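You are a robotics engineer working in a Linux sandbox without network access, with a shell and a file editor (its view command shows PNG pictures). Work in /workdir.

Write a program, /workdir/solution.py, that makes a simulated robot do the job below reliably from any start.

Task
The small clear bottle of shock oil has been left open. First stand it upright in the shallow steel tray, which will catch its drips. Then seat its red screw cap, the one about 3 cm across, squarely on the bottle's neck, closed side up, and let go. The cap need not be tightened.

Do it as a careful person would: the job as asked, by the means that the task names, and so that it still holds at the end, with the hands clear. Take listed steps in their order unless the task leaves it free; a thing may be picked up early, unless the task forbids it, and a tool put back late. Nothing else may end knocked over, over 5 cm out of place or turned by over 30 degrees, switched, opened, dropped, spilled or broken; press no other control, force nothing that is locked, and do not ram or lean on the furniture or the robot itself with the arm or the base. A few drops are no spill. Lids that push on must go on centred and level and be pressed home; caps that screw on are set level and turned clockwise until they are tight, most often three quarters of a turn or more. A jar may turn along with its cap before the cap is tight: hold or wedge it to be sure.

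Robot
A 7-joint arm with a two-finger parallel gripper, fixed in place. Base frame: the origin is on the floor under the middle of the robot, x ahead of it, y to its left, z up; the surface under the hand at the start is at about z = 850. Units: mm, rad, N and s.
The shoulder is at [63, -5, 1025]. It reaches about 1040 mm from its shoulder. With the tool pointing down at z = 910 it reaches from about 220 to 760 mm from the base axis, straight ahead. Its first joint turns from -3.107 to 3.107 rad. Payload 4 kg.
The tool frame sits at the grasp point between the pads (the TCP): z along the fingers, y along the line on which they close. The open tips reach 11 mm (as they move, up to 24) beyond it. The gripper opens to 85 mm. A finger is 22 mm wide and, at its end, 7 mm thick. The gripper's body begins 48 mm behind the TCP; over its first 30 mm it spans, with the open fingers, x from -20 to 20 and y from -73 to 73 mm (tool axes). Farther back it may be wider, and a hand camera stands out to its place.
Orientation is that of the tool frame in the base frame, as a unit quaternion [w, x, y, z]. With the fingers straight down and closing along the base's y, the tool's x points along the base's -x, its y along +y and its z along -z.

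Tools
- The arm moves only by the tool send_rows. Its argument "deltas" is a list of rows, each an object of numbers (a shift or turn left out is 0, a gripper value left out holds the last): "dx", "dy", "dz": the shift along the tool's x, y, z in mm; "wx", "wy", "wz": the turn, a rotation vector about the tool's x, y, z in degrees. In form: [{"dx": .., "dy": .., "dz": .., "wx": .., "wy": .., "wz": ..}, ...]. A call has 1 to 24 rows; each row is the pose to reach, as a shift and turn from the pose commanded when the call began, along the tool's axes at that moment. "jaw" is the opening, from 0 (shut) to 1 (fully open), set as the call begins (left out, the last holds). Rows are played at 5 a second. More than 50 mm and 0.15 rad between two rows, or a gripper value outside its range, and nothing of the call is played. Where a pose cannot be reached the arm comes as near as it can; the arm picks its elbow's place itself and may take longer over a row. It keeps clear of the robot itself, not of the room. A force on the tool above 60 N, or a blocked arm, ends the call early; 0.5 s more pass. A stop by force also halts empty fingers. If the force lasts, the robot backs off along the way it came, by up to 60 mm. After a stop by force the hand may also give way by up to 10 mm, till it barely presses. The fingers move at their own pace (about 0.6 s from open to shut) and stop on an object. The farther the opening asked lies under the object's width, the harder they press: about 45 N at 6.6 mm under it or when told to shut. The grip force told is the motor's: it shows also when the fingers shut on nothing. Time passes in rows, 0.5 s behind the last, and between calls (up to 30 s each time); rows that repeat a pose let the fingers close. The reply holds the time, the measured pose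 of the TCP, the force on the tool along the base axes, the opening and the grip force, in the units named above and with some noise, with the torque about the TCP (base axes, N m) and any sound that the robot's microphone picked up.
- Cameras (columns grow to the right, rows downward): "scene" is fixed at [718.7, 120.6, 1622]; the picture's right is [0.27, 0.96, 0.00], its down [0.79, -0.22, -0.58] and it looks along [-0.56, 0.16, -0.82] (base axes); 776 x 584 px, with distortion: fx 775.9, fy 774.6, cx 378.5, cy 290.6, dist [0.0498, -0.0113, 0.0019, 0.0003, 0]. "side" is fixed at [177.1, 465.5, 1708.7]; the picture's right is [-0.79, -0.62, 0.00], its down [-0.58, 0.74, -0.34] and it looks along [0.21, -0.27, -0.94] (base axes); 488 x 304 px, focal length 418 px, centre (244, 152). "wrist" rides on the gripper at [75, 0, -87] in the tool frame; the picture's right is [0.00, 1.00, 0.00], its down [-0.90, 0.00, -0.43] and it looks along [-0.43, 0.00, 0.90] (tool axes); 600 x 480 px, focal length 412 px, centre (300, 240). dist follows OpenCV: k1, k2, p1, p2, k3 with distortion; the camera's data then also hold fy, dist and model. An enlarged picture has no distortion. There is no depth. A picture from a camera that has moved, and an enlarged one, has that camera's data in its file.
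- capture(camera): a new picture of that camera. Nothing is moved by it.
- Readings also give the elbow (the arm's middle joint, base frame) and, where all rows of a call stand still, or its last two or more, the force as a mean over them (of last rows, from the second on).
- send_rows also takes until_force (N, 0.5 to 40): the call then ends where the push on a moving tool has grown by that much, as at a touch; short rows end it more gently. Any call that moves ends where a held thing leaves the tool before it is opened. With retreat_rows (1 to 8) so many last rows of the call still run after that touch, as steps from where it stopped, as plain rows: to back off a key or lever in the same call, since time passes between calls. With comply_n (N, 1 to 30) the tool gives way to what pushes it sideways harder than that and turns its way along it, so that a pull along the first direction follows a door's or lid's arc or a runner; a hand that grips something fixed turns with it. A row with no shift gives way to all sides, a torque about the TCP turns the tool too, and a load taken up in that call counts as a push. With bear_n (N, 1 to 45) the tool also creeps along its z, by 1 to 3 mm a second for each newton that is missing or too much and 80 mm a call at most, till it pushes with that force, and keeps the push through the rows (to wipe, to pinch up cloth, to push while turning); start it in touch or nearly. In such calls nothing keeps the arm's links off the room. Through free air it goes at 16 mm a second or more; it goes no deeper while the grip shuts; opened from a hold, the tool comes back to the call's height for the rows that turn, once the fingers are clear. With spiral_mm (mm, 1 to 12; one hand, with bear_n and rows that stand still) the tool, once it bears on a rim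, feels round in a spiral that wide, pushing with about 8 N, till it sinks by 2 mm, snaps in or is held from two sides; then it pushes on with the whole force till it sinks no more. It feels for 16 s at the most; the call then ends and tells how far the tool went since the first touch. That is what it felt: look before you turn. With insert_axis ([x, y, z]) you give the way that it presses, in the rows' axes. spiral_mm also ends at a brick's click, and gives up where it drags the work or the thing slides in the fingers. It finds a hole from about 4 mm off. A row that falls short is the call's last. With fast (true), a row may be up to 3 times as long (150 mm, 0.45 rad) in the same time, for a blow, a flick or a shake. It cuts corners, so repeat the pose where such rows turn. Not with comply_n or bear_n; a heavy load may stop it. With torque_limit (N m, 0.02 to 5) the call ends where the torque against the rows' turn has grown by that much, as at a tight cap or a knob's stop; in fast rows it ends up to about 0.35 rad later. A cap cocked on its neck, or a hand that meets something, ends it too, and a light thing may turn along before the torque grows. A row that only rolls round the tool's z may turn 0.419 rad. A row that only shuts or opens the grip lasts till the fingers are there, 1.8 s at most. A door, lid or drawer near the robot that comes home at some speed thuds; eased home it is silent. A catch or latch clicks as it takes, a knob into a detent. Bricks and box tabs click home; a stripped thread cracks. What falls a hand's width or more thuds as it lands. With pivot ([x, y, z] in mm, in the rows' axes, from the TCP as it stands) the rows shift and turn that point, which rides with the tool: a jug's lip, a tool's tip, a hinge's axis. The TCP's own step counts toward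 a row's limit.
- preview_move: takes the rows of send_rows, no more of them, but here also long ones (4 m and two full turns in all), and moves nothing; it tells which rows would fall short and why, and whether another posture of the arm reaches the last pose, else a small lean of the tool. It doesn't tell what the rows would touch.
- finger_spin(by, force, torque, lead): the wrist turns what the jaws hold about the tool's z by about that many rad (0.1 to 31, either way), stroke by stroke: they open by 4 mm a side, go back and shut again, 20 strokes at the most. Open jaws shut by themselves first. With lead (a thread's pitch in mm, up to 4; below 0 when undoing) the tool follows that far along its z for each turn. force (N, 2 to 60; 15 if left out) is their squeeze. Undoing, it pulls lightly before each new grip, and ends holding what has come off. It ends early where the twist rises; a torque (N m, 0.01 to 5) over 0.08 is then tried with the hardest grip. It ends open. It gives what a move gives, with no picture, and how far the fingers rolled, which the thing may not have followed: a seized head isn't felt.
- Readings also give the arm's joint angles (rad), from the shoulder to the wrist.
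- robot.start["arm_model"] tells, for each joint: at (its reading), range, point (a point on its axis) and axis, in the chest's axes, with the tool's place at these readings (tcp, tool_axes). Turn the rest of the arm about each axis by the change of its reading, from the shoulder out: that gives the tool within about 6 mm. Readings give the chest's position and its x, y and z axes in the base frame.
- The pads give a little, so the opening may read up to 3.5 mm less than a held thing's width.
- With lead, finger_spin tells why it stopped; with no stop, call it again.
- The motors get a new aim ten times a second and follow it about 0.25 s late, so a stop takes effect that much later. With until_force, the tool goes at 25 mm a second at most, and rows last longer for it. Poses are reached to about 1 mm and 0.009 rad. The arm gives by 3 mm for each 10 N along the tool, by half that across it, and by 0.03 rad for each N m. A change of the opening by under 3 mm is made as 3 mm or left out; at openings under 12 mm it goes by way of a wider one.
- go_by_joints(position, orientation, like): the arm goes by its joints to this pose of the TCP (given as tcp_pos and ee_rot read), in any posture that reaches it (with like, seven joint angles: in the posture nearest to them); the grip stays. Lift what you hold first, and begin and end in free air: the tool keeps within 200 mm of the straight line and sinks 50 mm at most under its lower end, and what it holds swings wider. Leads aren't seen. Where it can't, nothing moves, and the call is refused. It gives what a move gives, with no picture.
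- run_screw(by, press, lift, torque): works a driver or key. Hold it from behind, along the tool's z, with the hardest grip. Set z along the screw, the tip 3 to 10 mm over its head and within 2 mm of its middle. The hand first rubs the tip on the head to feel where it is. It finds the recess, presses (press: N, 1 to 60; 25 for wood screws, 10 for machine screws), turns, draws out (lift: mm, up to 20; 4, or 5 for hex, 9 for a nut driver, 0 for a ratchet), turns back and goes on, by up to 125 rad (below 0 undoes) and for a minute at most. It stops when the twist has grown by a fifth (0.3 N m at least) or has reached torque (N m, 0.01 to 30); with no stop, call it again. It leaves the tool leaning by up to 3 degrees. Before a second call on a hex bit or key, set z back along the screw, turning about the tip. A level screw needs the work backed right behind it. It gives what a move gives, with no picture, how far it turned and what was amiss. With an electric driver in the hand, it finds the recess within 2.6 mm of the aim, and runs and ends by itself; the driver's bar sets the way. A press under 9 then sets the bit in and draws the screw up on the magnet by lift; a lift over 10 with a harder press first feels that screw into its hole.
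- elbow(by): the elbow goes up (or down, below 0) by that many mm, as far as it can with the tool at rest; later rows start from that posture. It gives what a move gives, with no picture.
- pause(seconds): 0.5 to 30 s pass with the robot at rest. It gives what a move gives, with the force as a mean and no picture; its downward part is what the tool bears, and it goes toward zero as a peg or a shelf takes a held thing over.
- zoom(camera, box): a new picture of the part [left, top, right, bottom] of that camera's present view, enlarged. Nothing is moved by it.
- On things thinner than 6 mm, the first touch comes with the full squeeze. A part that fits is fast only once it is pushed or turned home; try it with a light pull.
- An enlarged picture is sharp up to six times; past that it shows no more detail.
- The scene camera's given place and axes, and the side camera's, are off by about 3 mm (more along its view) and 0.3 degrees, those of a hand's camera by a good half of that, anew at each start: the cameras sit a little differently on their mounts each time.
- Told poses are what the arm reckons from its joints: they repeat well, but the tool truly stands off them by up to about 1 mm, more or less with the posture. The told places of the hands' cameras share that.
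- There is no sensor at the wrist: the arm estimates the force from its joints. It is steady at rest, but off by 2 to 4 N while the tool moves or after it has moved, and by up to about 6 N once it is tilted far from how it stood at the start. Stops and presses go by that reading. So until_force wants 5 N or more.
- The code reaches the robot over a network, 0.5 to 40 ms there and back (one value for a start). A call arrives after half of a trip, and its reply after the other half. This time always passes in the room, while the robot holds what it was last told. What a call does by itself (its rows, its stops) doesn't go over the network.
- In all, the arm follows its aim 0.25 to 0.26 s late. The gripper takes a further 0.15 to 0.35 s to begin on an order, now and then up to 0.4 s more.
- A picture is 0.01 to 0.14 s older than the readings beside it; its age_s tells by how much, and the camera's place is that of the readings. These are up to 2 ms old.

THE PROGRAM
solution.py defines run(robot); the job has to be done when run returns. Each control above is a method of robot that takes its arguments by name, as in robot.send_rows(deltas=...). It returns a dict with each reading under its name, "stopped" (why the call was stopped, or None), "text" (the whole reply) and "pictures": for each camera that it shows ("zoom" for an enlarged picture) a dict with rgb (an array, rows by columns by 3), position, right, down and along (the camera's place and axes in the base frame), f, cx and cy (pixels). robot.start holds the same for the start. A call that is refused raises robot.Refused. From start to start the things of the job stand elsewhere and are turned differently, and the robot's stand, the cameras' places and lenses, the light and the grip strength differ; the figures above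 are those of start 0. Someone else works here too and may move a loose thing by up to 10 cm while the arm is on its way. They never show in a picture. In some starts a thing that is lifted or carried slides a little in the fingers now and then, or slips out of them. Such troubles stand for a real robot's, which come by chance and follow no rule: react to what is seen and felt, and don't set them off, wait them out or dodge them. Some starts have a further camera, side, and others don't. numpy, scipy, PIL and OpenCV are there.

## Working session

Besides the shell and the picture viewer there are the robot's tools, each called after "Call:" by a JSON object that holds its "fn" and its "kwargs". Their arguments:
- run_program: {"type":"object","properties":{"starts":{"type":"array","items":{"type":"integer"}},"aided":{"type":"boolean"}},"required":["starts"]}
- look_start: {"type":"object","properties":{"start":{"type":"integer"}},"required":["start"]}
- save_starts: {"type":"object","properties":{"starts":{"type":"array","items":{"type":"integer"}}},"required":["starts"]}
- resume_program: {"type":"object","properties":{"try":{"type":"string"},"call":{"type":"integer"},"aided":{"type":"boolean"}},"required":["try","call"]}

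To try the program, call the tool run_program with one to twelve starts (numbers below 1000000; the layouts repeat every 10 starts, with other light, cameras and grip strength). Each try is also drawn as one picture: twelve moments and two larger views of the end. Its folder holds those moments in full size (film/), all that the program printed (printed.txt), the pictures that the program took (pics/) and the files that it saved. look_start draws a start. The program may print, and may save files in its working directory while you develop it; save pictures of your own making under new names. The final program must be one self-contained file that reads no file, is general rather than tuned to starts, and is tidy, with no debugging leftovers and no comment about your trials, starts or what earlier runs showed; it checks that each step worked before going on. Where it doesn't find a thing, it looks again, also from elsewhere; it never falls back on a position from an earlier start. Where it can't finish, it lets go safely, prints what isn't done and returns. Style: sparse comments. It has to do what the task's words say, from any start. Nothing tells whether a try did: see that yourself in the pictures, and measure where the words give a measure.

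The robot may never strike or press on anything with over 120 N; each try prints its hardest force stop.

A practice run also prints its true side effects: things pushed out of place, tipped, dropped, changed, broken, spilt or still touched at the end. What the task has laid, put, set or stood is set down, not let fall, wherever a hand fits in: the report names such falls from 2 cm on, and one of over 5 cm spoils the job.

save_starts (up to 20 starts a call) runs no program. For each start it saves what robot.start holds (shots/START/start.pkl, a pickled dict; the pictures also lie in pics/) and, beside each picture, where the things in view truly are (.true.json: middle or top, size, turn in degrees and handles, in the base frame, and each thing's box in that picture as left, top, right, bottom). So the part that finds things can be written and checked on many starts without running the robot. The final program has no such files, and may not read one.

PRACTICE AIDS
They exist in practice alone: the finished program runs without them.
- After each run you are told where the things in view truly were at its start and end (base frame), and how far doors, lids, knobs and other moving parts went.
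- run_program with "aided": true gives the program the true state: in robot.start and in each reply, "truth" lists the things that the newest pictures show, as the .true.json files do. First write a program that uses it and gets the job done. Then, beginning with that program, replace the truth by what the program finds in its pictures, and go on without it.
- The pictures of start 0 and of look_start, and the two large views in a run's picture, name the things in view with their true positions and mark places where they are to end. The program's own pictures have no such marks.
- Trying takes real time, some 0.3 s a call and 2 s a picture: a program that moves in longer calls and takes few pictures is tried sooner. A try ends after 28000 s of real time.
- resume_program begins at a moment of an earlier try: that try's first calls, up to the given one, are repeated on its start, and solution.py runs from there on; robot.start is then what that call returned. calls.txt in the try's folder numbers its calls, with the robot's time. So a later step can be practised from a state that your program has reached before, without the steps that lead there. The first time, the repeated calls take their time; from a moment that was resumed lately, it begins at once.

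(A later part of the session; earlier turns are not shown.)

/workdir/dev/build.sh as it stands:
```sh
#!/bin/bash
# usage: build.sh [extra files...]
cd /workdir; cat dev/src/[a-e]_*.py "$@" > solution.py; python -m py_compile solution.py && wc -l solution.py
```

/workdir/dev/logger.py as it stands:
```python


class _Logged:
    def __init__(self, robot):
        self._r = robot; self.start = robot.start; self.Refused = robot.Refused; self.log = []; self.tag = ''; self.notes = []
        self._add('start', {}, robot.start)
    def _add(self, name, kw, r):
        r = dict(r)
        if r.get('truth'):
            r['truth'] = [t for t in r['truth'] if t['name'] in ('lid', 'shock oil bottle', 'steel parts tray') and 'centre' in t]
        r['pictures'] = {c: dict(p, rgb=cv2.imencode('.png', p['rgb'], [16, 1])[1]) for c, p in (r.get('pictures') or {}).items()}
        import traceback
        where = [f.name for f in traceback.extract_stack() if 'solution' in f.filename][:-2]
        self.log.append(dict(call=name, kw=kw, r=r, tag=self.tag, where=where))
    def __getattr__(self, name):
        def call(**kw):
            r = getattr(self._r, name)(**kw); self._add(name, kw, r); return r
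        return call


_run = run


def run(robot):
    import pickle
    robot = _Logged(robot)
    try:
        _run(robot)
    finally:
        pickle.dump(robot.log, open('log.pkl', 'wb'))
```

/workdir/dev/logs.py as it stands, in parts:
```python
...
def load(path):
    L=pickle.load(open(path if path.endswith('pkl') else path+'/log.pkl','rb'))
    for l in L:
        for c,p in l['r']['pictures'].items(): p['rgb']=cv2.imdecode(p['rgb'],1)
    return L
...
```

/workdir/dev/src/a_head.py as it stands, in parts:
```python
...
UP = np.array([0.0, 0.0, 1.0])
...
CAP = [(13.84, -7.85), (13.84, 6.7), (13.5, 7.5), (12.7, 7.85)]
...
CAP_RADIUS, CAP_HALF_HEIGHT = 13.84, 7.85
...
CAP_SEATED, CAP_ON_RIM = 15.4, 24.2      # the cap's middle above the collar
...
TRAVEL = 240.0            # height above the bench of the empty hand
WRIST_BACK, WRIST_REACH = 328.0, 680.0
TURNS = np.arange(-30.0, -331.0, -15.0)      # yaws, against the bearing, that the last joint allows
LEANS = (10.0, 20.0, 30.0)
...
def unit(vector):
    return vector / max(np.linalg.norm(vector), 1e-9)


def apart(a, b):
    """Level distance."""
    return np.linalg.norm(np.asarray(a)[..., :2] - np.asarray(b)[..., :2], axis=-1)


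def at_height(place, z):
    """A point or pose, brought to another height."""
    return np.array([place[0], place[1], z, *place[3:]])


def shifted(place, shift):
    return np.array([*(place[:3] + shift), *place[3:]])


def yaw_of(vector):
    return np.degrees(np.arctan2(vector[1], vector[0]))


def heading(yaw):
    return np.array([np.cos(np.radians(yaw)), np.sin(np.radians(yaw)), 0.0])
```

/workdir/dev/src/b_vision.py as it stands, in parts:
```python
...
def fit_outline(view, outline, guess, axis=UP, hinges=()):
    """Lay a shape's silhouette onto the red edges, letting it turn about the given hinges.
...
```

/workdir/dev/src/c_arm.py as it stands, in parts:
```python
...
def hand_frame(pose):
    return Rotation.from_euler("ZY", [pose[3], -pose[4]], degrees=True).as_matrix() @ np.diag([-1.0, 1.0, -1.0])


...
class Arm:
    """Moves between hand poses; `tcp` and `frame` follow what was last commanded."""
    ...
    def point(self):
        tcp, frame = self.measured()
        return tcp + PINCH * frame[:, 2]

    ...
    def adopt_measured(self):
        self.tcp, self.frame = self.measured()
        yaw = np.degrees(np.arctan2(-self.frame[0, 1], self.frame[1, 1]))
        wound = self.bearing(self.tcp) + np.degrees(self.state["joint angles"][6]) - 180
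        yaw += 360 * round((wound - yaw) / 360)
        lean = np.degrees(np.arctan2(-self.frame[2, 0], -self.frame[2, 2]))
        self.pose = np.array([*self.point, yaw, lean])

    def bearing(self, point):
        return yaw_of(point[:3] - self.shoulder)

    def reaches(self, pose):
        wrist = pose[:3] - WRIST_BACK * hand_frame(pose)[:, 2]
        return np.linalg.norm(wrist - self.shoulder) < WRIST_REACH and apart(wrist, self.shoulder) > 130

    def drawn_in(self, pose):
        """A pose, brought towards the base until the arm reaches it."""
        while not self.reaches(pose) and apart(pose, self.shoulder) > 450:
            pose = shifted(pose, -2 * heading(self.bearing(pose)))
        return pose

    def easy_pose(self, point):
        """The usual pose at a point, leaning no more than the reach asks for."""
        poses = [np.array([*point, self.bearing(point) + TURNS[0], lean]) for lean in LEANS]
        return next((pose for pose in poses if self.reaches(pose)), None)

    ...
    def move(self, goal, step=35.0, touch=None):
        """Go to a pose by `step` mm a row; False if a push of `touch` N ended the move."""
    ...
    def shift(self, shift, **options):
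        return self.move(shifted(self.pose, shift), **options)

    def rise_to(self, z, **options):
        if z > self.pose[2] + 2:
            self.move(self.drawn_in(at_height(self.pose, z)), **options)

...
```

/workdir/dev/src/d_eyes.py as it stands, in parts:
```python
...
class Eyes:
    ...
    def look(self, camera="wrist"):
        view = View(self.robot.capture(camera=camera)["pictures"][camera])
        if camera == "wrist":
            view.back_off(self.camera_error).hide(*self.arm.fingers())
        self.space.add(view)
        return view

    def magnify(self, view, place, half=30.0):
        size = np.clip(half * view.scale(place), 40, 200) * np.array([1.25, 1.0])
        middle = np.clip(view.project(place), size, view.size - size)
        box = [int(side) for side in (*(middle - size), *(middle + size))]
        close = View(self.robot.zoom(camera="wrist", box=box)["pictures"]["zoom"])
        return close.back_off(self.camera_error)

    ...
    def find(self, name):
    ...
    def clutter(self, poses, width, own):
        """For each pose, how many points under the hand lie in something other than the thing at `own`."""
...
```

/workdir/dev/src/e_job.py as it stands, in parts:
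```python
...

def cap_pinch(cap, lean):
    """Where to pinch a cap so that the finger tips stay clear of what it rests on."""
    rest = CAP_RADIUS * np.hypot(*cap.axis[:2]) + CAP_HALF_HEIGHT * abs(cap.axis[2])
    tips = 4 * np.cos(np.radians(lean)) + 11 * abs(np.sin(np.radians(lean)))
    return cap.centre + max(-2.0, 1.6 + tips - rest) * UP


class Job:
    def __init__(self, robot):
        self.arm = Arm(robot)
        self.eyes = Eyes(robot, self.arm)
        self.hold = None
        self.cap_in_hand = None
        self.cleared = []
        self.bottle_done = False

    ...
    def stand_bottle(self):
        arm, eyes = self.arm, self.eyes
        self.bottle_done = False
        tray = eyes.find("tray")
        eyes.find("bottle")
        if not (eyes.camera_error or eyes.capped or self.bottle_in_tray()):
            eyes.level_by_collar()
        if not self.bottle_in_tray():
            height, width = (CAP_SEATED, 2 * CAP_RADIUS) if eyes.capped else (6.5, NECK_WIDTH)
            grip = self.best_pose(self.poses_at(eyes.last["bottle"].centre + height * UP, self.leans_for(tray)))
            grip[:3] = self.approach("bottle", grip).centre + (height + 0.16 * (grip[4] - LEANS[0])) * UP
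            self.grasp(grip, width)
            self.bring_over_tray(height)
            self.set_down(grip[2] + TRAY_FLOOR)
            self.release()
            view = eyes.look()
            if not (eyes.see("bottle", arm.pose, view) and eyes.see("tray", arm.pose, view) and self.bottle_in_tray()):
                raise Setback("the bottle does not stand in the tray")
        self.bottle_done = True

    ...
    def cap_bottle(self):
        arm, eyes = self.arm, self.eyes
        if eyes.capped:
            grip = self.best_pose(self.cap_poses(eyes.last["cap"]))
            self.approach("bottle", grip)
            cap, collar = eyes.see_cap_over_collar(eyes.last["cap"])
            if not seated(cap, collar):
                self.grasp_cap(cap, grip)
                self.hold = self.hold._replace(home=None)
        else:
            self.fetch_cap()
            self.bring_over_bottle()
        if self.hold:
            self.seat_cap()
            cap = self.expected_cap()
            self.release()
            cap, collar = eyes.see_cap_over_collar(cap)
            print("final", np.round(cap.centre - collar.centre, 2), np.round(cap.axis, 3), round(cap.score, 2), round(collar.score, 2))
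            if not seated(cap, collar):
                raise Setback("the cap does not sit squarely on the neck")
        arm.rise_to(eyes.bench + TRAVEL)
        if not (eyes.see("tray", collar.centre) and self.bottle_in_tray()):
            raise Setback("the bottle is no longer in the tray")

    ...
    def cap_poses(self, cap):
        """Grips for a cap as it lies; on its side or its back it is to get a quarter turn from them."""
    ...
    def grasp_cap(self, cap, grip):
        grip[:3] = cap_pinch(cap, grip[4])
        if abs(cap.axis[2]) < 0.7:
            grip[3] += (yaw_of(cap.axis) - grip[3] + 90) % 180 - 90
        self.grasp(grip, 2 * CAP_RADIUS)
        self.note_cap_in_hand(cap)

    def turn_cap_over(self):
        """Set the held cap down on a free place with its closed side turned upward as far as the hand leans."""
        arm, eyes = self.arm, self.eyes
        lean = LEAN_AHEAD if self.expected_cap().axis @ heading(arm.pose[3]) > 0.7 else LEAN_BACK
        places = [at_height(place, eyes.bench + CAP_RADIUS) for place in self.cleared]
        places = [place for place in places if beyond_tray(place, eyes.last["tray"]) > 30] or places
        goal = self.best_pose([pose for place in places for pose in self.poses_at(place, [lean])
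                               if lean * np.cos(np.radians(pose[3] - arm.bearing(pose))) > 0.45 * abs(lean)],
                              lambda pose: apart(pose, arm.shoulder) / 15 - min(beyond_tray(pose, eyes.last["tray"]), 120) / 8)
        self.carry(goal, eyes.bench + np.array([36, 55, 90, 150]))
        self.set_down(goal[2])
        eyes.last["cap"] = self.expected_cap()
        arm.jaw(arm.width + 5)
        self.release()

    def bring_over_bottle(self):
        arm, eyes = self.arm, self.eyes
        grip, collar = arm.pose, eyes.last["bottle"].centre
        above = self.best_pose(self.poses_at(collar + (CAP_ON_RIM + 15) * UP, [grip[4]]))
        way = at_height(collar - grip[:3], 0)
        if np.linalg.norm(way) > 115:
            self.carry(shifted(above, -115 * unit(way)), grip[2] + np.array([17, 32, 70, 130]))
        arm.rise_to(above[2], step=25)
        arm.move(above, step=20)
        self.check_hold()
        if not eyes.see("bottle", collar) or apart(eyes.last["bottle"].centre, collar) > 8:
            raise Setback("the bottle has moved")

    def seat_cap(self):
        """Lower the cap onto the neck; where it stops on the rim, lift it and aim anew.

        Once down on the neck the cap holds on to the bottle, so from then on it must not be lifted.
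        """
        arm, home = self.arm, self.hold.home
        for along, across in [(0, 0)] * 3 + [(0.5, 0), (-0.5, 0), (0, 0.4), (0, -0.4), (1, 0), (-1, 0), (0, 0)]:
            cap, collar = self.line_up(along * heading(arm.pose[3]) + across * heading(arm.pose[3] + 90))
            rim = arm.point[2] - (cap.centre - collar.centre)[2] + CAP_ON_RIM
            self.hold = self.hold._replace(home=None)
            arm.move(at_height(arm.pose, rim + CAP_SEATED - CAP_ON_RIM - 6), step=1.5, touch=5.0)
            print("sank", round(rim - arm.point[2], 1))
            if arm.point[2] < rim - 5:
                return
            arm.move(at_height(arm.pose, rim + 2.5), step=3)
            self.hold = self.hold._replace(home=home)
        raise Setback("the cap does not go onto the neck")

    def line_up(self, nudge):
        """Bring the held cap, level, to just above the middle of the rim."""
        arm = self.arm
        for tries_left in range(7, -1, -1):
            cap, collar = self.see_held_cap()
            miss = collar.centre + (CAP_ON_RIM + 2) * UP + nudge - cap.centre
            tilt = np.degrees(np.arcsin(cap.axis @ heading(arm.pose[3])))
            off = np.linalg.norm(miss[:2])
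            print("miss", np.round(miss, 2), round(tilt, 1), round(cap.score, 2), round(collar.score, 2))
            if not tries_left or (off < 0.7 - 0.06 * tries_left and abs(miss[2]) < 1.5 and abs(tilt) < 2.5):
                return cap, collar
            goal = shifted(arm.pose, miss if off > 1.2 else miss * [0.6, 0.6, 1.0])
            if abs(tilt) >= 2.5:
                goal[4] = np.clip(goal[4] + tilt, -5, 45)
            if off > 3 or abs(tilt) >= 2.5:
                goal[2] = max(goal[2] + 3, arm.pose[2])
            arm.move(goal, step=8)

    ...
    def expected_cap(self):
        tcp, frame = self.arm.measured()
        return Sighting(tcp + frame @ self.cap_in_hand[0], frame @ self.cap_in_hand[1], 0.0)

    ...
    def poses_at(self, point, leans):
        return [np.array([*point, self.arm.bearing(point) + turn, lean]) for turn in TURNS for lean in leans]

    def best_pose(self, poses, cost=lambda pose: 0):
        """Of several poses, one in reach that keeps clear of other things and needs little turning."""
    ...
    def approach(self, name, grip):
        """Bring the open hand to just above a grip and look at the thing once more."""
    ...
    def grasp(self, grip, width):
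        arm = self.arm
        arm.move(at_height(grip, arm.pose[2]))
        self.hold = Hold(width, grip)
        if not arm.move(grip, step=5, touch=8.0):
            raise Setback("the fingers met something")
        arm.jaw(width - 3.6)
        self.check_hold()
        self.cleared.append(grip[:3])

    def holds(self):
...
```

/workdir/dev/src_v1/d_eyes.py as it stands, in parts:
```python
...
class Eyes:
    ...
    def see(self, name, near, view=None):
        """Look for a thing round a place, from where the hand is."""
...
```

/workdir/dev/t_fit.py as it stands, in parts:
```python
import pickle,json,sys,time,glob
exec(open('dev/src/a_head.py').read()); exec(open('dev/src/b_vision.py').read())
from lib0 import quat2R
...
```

```bash
cd /workdir; python - <<'EOF'
p='/workdir/dev/src/e_job.py'; s=open(p).read()
s=s.replace("self.cleared = []","self.cleared = {}")
s=s.replace("        self.cleared.append(grip[:3])\n","")
s=s.replace("""            self.grasp(grip, width)
""","""            self.grasp(grip, width)
            self.cleared.setdefault("bottle", grip)
""")
s=s.replace("""        self.grasp(grip, 2 * CAP_RADIUS)
""","""        self.grasp(grip, 2 * CAP_RADIUS)
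        self.cleared.setdefault("cap", grip)
""")
s=s.replace("[at_height(place, eyes.bench + CAP_RADIUS) for place in self.cleared]","[at_height(grip[:2], eyes.bench + CAP_RADIUS) for grip in self.cleared.values()]")
s=s.replace('''if not eyes.see("bottle", collar) or apart''','''if not eyes.see("bottle", collar) or eyes.capped or apart''')
s=s.replace('''        arm, home = self.arm, self.hold.home
''','''        arm, home = self.arm, self.hold.home
        rim = self.eyes.last["bottle"].centre[2] + CAP_ON_RIM
''')
s=s.replace('''            rim = arm.point[2] - (cap.centre - collar.centre)[2] + CAP_ON_RIM
            self.hold = self.hold._replace(home=None)
            arm.move(at_height(arm.pose, rim + CAP_SEATED - CAP_ON_RIM - 6), step=1.5, touch=5.0)
            print("sank", round(rim - arm.point[2], 1))
            if arm.point[2] < rim - 5:
                return
            arm.move(at_height(arm.pose, rim + 2.5), step=3)
''','''            self.hold = self.hold._replace(home=None)
            arm.shift((rim + CAP_SEATED - CAP_ON_RIM - 6 - cap.centre[2]) * UP, step=1.5, touch=5.0)
            sunk = rim - self.expected_cap().centre[2]
            print("sank", round(sunk, 1))
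            if sunk > 5 or caught(cap, collar):
                return
            arm.shift((sunk + 2.5) * UP, step=3)
''')
s=s.replace('''            if not tries_left or (off < 0.7 - 0.06 * tries_left and abs(miss[2]) < 1.5 and abs(tilt) < 2.5):
''','''            aligned = off < 0.8 - 0.06 * tries_left and abs(miss[2]) < 1.5 and abs(tilt) < 2.5
            if aligned or caught(cap, collar) or not tries_left:
''')
s=s.replace('''def cap_pinch(''','''def caught(cap, collar):
    return cap.centre[2] - collar.centre[2] < CAP_ON_RIM - 2 and apart(cap.centre, collar.centre) < 2.5


def cap_pinch(''')
open(p,'w').write(s)
EOF
cat > dev/exp_flip.py <<'EOF'


EXPECT = [UP]
def fit_cap(view, guess):
    a = EXPECT[0]
    if abs(a[2]) > 0.7:
        return fit_outline(view, CAP, guess, UP * np.sign(a[2]))
    g = guess + (view.origin - guess) * 6 / (view.origin - guess)[2]
    return fit_outline(view, CAP, g, unit(at_height(a, 0)), [UP])


def _survey(self, cap):
    arm, eyes = self.arm, self.eyes
    rng = np.random.default_rng(int(cap.centre[0] * 10))
    for turn in rng.permutation(np.arange(-30, -331, -60))[:4]:
        for lean in rng.permutation([10, 20, -10, 0, 30]):
            pose = np.array([*(cap.centre + rng.choice([45, 45, 45, 200]) * UP), arm.bearing(cap.centre) + turn + rng.uniform(0, 15), lean])
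            if arm.reaches(pose) and eyes.clutter([pose], 50, cap.centre)[0] == 0:
                arm.rise_to(eyes.bench + 170)
                arm.move(arm.drawn_in(at_height(pose, max(pose[2], eyes.bench + 170))))
                arm.move(pose)
                eyes.robot.tag = repr(["survey", cap.centre.tolist(), cap.axis.tolist()])
                eyes.magnify(eyes.look(), cap.centre)
                eyes.robot.tag = ""
                break


def _fetch(self):
    arm, eyes = self.arm, self.eyes
    for step in range(4):
        cap = eyes.find("cap")
        _survey(self, cap)
        if step == 0:
            poses = self.poses_at(cap.centre, [30.0])
        elif step == 1:
            b = arm.bearing(cap.centre)
            poses = [np.array([*cap.centre, b + (yaw_of(cap.axis) - b) % 360 - 360, l]) for l in (0., 10., 20., 30.)]
        else:
            poses = self.cap_poses(cap)
        grip = self.best_pose(poses, lambda p: -p[4] / 2 if step == 1 else 0)
        cap = self.approach("cap", grip)
        self.grasp_cap(cap, grip)
        global LEAN_AHEAD
        LEAN_AHEAD = -52.0 if step == 1 else 38.0
        self.turn_cap_over()
        EXPECT[0] = eyes.last["cap"].axis
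        EXPECT[0] = [unit(at_height(EXPECT[0], 0)), -UP, unit(at_height(EXPECT[0], 0)), UP][step]
        t = [t for t in eyes.robot.capture(camera="wrist")["truth"] if t["name"] == "lid"]
        _print("flip", step, np.round(eyes.last["cap"].centre), np.round(eyes.last["cap"].axis, 2), [(x["centre"], x["tilt"], x["yaw"]) for x in t])
    _fetch0(self)


_fetch0 = Job.fetch_cap
Job.fetch_cap = _fetch
_print = print
def print(*a):
    if a[0] not in ("see",): _print(*a)
EOF
dev/build.sh dev/exp_flip.py dev/logger.py
```

```text
1022 solution.py
```

Call:
{"fn": "run_program", "kwargs": {"starts": [24], "aided": true}}

```text
start 24: the program ran to its end; ended at 128 s after 126 calls; force stops 0; side effects: none; picture: runs/014_start24/film.png
truly, at the start (base frame, mm): shock oil bottle middle [452.0, 246.0, 906.0], turned -107.0 degrees; steel parts tray top [343.0, 357.0, 852.0], turned -45.0 degrees; lid middle [470.0, 117.0, 858.0], turned -45.0 degrees; steel parts tray middle [343.0, 357.0, 860.0], turned -45.0 degrees
truly, at the end (base frame, mm): shock oil bottle middle [343.0, 360.0, 908.0], turned -87.0 degrees; steel parts tray top [343.0, 357.0, 852.0], turned -45.0 degrees; lid middle [470.0, 117.0, 858.0], turned -45.0 degrees; steering tie rod middle [706.0, 307.0, 957.0], turned to -0.0 degrees (shut 0.0, open 30.0); steering servo arm middle [712.0, 311.0, 962.0], turned to 0.0 degrees (shut 0.0, open 30.0); front right wheel middle [679.0, 354.0, 966.0], turned to -0.0 degrees (shut 0.0, open 360.0); right steering knuckle middle [687.0, 347.0, 963.0], turned to 0.0 degrees (shut 0.0, open 28.0); front left wheel middle [751.0, 282.0, 938.0], turned to -0.0 degrees (shut 0.0, open 360.0); steel parts tray middle [343.0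, 357.0, 860.0], turned -45.0 degrees; cream pack balance plug middle [729.0, 411.0, 988.0], turned 10.0 degrees; balance wire middle [745.0, 402.0, 996.0]; balance wire middle [743.0, 405.0, 995.0]; balance wire middle [746.0, 405.0, 996.0]; battery strap middle [738.0, 430.0, 1003.0], turned to 180.0 degrees (shut 0.0, open 180.0); crawler chassis middle [773.0, 377.0, 967.0], turned -45.0 degrees; light kit lead middle [692.0, 360.0, 859.0], turned -45.0 degrees
truly, parts that move: front right wheel turns from 0 (shut) to 360 (open) degrees: -0 at the start, -0 to -0 on the way, -0 at the end; right steering knuckle turns from 0 (shut) to 28 (open) degrees: 0 at the start, 0 to 0 on the way, 0 at the end; steering tie rod turns from 0 (shut) to 30 (open) degrees: -0 at the start, -0 to -0 on the way, -0 at the end; steering servo arm turns from 0 (shut) to 30 (open) degrees: 0 at the start, 0 to 0 on the way, 0 at the end; front left wheel turns from 0 (shut) to 360 (open) degrees: -0 at the start, -0 to -0 on the way, -0 at the end; battery strap turns from 0 (shut) to 180 (open) degrees: 180 at the start, 180 to 180 on the way, 180 at the end; radio power switch slides from 0 (shut) to 10 (open) mm: 0 at the start, 0 to 0 on the way, 0 at the end
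pose [453. 245. 953.   2.  10.] -30 0 0
pose [345. 360. 953.  22.  10.] -30 0 0
carry 0
Looking again: the arm does not reach its pose
Looking again: the arm does not reach its pose
Looking again: the arm does not reach its pose
Looking again: the arm does not reach its pose
Looking again: the arm does not reach its pose
Looking again: the arm does not reach its pose
Looking again: the arm does not reach its pose
Looking again: the arm does not reach its pose
Looking again: the arm does not reach its pose
Looking again: the arm does not reach its pose
Looking again: the arm does not reach its pose
Looking again: the arm does not reach its pose
Not done: the cap is not seated on the bottle (too many setbacks).
```

```bash
cd /workdir; cat > dev/calls.py <<'EOF'
import pickle,numpy as np,sys
np.set_printoptions(precision=2,suppress=True,linewidth=200)
L=pickle.load(open(sys.argv[1]+'/log.pkl','rb'))
for i in range(int(sys.argv[2]),min(int(sys.argv[3]),len(L))):
    l=L[i]; r=l['r']
    if 'tcp_pos' in r and l['call']!='pause': print(i,'>'.join(l['where'][4:]),len(l['kw'].get('deltas',[])),r['tcp_pos'],np.array(r['joint angles']),r['gripper_width'],[x[:170] for x in r['text'].split('\n') if not x.startswith(('clock','tcp_pos','ee_rot','force','moment','gripper_','joint','elbow','chest','mean force'))])
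EOF
python dev/calls.py runs/014_start24 28 62
```

```text
33 _fetch>find>go_over>rise_to>move>play 4 [341.5, 358.7, 1108.4] [1.02 0.23 0.07 1.41 0.08 1.35 2.56] 50.0 []
34 _fetch>find>go_over>move>play 9 [420.1, 123.0, 1109.1] [0.67 0.05 0.28 1.62 0.09 1.33 2.53] 50.0 []
37 _fetch>_survey>move>play 4 [470.7, 116.3, 1038.7] [ 0.56  0.3   0.4   1.54 -0.12  1.33  2.96] 50.0 []
38 _fetch>_survey>move>play 5 [470.2, 116.4, 923.5] [ 0.47  0.41  0.27  1.77 -0.13  0.98  2.96] 50.0 []
41 _fetch>_survey>rise_to>move>play 5 [470.6, 116.6, 1039.5] [ 0.46  0.29  0.26  1.54 -0.07  1.32  2.91] 50.0 []
42 _fetch>_survey>move>play 24 [475.7, 121.6, 1068.4] [ 0.71  0.65  0.74  1.06 -0.19  1.91  0.61] 50.0 []
43 _fetch>_survey>move>play 8 [480.2, 116.2, 1078.7] [ 0.01  0.72 -0.43  0.88  0.06  2.05 -0.45] 50.0 []
45 _fetch>_survey>move>play 2 [480.2, 116.1, 1078.7] [ 0.01  0.72 -0.43  0.88  0.06  2.05 -0.45] 50.0 ['out of reach, approached as far as the arm can: row 1 (row 1: joint 6 at its end (1 is at the shoulder); short by 5.0 mm and 0.035 rad)']
47 _fetch>_survey>move>play 2 [480.4, 115.1, 1077.7] [ 0.01  0.72 -0.43  0.89  0.06  2.05 -0.45] 50.0 []
49 rise_to>move>play 2 [480.4, 115.2, 1079.8] [ 0.02  0.71 -0.38  0.88  0.03  2.05 -0.43] 50.0 ['out of reach, approached as far as the arm can: row 1 (row 1: joint 6 at its end (1 is at the shoulder); short by 27.0 mm and 0.017 rad)']
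51 rise_to>move>play 2 [479.9, 115.2, 1082.0] [ 0.03  0.71 -0.38  0.88  0.03  2.06 -0.43] 50.0 ['out of reach, approached as far as the arm can: row 1 (row 1: joint 6 at its end (1 is at the shoulder); short by 25.0 mm and 0.0 rad)']
53 rise_to>move>play 2 [479.6, 115.4, 1083.4] [ 0.05  0.7  -0.31  0.88 -0.    2.05 -0.4 ] 50.0 ['out of reach, approached as far as the arm can: row 1 (row 1: joint 6 at its end (1 is at the shoulder); short by 23.0 mm and 0.0 rad)']
55 move>play 4 [478.7, 115.0, 1084.5] [ 0.05  0.69 -0.31  0.89 -0.    2.05 -0.4 ] 50.0 ['out of reach, approached as far as the arm can: row 1 (row 1: joint 6 at its end (1 is at the shoulder); short by 23.0 mm and 0.017 rad)']
57 move>play 4 [478.9, 115.1, 1085.5] [ 0.05  0.69 -0.31  0.88 -0.    2.05 -0.4 ] 50.0 ['out of reach, approached as far as the arm can: row 1 (row 1: joint 6 at its end (1 is at the shoulder); short by 23.0 mm and 0.017 rad)']
59 move>play 4 [478.8, 114.8, 1086.3] [ 0.05  0.69 -0.31  0.88 -0.    2.06 -0.4 ] 50.0 ['out of reach, approached as far as the arm can: row 1 (row 1: joint 6 at its end (1 is at the shoulder); short by 23.0 mm and 0.017 rad)']
61 rise_to>move>play 2 [478.8, 114.6, 1090.0] [ 0.01  0.69 -0.41  0.88  0.04  2.05 -0.44] 50.0 ['out of reach, approached as far as the arm can: row 1 (row 1: joint 6 at its end (1 is at the shoulder); short by 17.0 mm and 0.017 rad)']
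```

```bash
cd /workdir; python - <<'EOF'
p='dev/src/a_head.py'; s=open(p).read()
s=s.replace("WRIST_BACK, WRIST_REACH = 328.0, 680.0\n","UPPER_ARM, FOREARM, HAND_LENGTH = 421.0, 314.0, 328.0\nWRIST_REACH, WRIST_BEND = 680.0, np.radians(111)\n")
open(p,'w').write(s)
p='dev/src/c_arm.py'; s=open(p).read()
a=s.index("    def reaches(self"); b=s.index("    def easy_pose")
s=s[:a]+'''    def overreaches(self, pose):
        """Whether a pose stretches the arm, or bends the wrist, too far."""
        fingers = hand_frame(pose)[:, 2]
        span = pose[:3] - HAND_LENGTH * fingers - self.shoulder
        length = np.linalg.norm(span)
        droop = np.arccos(np.clip((length ** 2 + FOREARM ** 2 - UPPER_ARM ** 2) / (2 * length * FOREARM), -1, 1))
        forearm = Rotation.from_rotvec(droop * unit(np.cross(UP, span))).apply(span / length)
        return length > WRIST_REACH or forearm @ fingers < np.cos(WRIST_BEND)

    def reaches(self, pose):
        wrist = pose[:3] - HAND_LENGTH * hand_frame(pose)[:, 2]
        return apart(wrist, self.shoulder) > 130 and not self.overreaches(pose)

    def drawn_in(self, pose):
        """A pose, brought towards the base until the arm reaches it."""
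        while self.overreaches(pose) and apart(pose, self.shoulder) > 280:
            pose = shifted(pose, -2 * heading(self.bearing(pose)))
        return pose

'''+s[b:]
open(p,'w').write(s)
EOF
cat > dev/t_k.py <<'EOF'
exec(open('/workdir/dev/src_all.py').read())
rows=[]
for d in ('runs/014_start24','runs/012_start23'):
    L=pickle.load(open(d+'/log.pkl','rb')); arm=Arm(type('R',(),{'start':L[0]['r']}))
    for l in L[3:50]:
        r=l['r']
        if 'tcp_pos' not in r: continue
        arm.state=r; arm.adopt_measured(); pose=arm.pose
        f=hand_frame(pose)[:,2]; span=pose[:3]-HAND_LENGTH*f-arm.shoulder; n=np.linalg.norm(span)
        droop=np.arccos((n**2+FOREARM**2-UPPER_ARM**2)/(2*n*FOREARM)); fa=Rotation.from_rotvec(droop*unit(np.cross(UP,span))).apply(span/n)
        e=np.array(r['elbow'])
        rows.append([np.linalg.norm(e-arm.shoulder),np.linalg.norm(span+arm.shoulder-e),n,np.arccos(fa@f),r['joint angles'][5],r['joint angles'][2]])
print(np.array(rows)[::3])
EOF
python dev/t_k.py
```

```text
[[420.87 315.53 535.59   1.34   1.34   0.04]
 [420.58 314.91 567.92   1.36   1.36   0.26]
 [420.13 315.17 484.62   0.94   0.94   0.26]
 [420.26 315.12 498.77   1.03   1.03   0.12]
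 [421.37 315.3  482.49   0.94   0.94   0.11]
 [421.35 315.28 564.63   1.36   1.35   0.07]
 [420.99 314.96 474.24   0.97   0.98   0.27]
 [420.51 315.13 664.3    2.05   2.05  -0.43]
 [420.51 315.13 664.3    2.05   2.05  -0.43]
 [420.79 315.26 664.85   2.06   2.05  -0.38]
 [420.47 313.96 642.35   1.32   1.35  -0.27]
 [420.71 314.47 629.85   1.45   1.46  -0.16]
 [420.8  314.53 617.73   1.27   1.28  -0.13]
 [420.84 314.36 563.91   0.98   0.99  -0.09]
 [421.22 314.47 545.68   0.88   0.89  -0.09]
 [420.59 313.99 560.68   0.97   0.98  -0.1 ]
 [420.75 314.6  619.43   1.03   1.07  -0.26]
 [420.74 314.36 636.86   1.15   1.18  -0.28]
 [420.5  314.77 669.4    1.55   1.56  -0.27]]
```

```bash
cd /workdir; sed -i 's/421.0, 314.0, 328.0/421.0, 315.0, 328.0/' dev/src/a_head.py; dev/build.sh dev/exp_flip.py dev/logger.py
```

```text
1032 solution.py
```

Call:
{"fn": "run_program", "kwargs": {"starts": [24], "aided": true}}

```text
start 24: the program ran to its end; ended at 385 s after 256 calls; force stops 0; side effects: none; picture: runs/015_start24/film.png
truly, at the start (base frame, mm): shock oil bottle middle [452.0, 246.0, 906.0], turned -107.0 degrees; steel parts tray top [343.0, 357.0, 852.0], turned -45.0 degrees; lid middle [470.0, 117.0, 858.0], turned -45.0 degrees; steel parts tray middle [343.0, 357.0, 860.0], turned -45.0 degrees
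truly, at the end (base frame, mm): shock oil bottle middle [342.0, 360.0, 908.0], turned -87.0 degrees; steel parts tray top [343.0, 357.0, 852.0], turned -45.0 degrees; lid middle [342.0, 360.0, 963.0], turned 59.0 degrees; steel parts tray middle [343.0, 357.0, 860.0], turned -45.0 degrees; front right wheel middle [679.0, 354.0, 966.0], turned to -0.0 degrees (shut 0.0, open 360.0); right steering knuckle middle [687.0, 347.0, 963.0], turned to 0.0 degrees (shut 0.0, open 28.0); steering tie rod middle [706.0, 307.0, 957.0], turned to -0.0 degrees (shut 0.0, open 30.0); steering servo arm middle [712.0, 311.0, 962.0], turned to 0.0 degrees (shut 0.0, open 30.0); cream pack balance plug middle [729.0, 411.0, 988.0], turned 10.0 degrees; battery strap middle [738.0, 430.0, 1003.0], turned to 180.0 degrees (shut 0.0, open 180.0); balance wire middle [743.0, 405.0, 995.0]; cream pack plug middle [740.0, 447.0, 1009.0], turned 142.0 degrees; balance wire middle [745.0, 402.0, 996.0]; balance wire middle [746.0, 405.0, 996.0]; light kit lead middle [692.0, 360.0, 859.0], turned -45.0 degrees; pack wire middle [756.0, 424.0, 1002.0]
truly, parts that move: front right wheel turns from 0 (shut) to 360 (open) degrees: -0 at the start, -0 to -0 on the way, -0 at the end; right steering knuckle turns from 0 (shut) to 28 (open) degrees: 0 at the start, 0 to 0 on the way, 0 at the end; steering tie rod turns from 0 (shut) to 30 (open) degrees: -0 at the start, -0 to -0 on the way, -0 at the end; steering servo arm turns from 0 (shut) to 30 (open) degrees: 0 at the start, 0 to 0 on the way, 0 at the end; front left wheel turns from 0 (shut) to 360 (open) degrees: -0 at the start, -0 to -0 on the way, -0 at the end; battery strap turns from 0 (shut) to 180 (open) degrees: 180 at the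 start, 180 to 180 on the way, 180 at the end; radio power switch slides from 0 (shut) to 10 (open) mm: 0 at the start, 0 to 0 on the way, 0 at the end
pose [452. 245. 953.   2.  10.] -30 0 0
pose [345. 360. 953.  22.  10.] -30 0 0
carry 0
pose [ 470.  117.  860. -299.   30.] -315 1 0
pose [ 470.  117.  864. -224.  -52.] -240 0 0
carry 0 0 0 0
flip 0 [472. 115. 865.] [-0.71  0.69  0.14] [([473.0, 117.0, 864.0], 90, 46.0)]
pose [ 472.  116.  868. -224.   30.] -240 0 0
pose [ 470.  117.  864. -224.  -52.] -240 0 0
carry 0 0 0 0
flip 1 [467. 119. 862.] [-0.1   0.1  -0.99] [([466.0, 120.0, 858.0], 180, 51.0)]
pose [466. 120. 860. -14.  30.] -30 0 0
pose [ 470.  117.  864. -104.  -52.] -120 0 0
carry 0 0 0 0
flip 2 [471. 119. 865.] [ 0.25  0.96 -0.14] [([471.0, 118.0, 864.0], 90, -14.0)]
pose [ 468.  118.  871. -104.   10.] -120 0 0
pose [ 470.  117.  864. -104.  -52.] -120 0 0
carry 0 0 0 0
flip 3 [469. 115. 863.] [0.11 0.46 0.88] [([469.0, 111.0, 858.0], 0, 23.0)]
pose [469. 111. 860. -15.  10.] -30 0 0
pose [344. 359. 988.  22.  10.] -30 0 0
carry 0 0 0 0
miss [ -0.43  -0.14 -13.67] -0.9 0.68 0.99
miss [-0.39 -0.48  0.47] -1.5 0.74 1.0
miss [-0.44 -0.46  0.24] -1.6 0.72 1.0
miss [ 0.56 -0.13 -0.8 ] -1.6 0.7 1.0
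miss [0.23 0.81 0.28] -1.5 0.64 1.0
miss [-0.37 -0.49  0.35] -1.6 0.72 1.0
sank 8.8
final [-0.35 -0.15 16.2 ] [-0.01   0.003  1.   ] 0.82 1.0
Done: the bottle stands in the tray and its cap sits on the neck.
```

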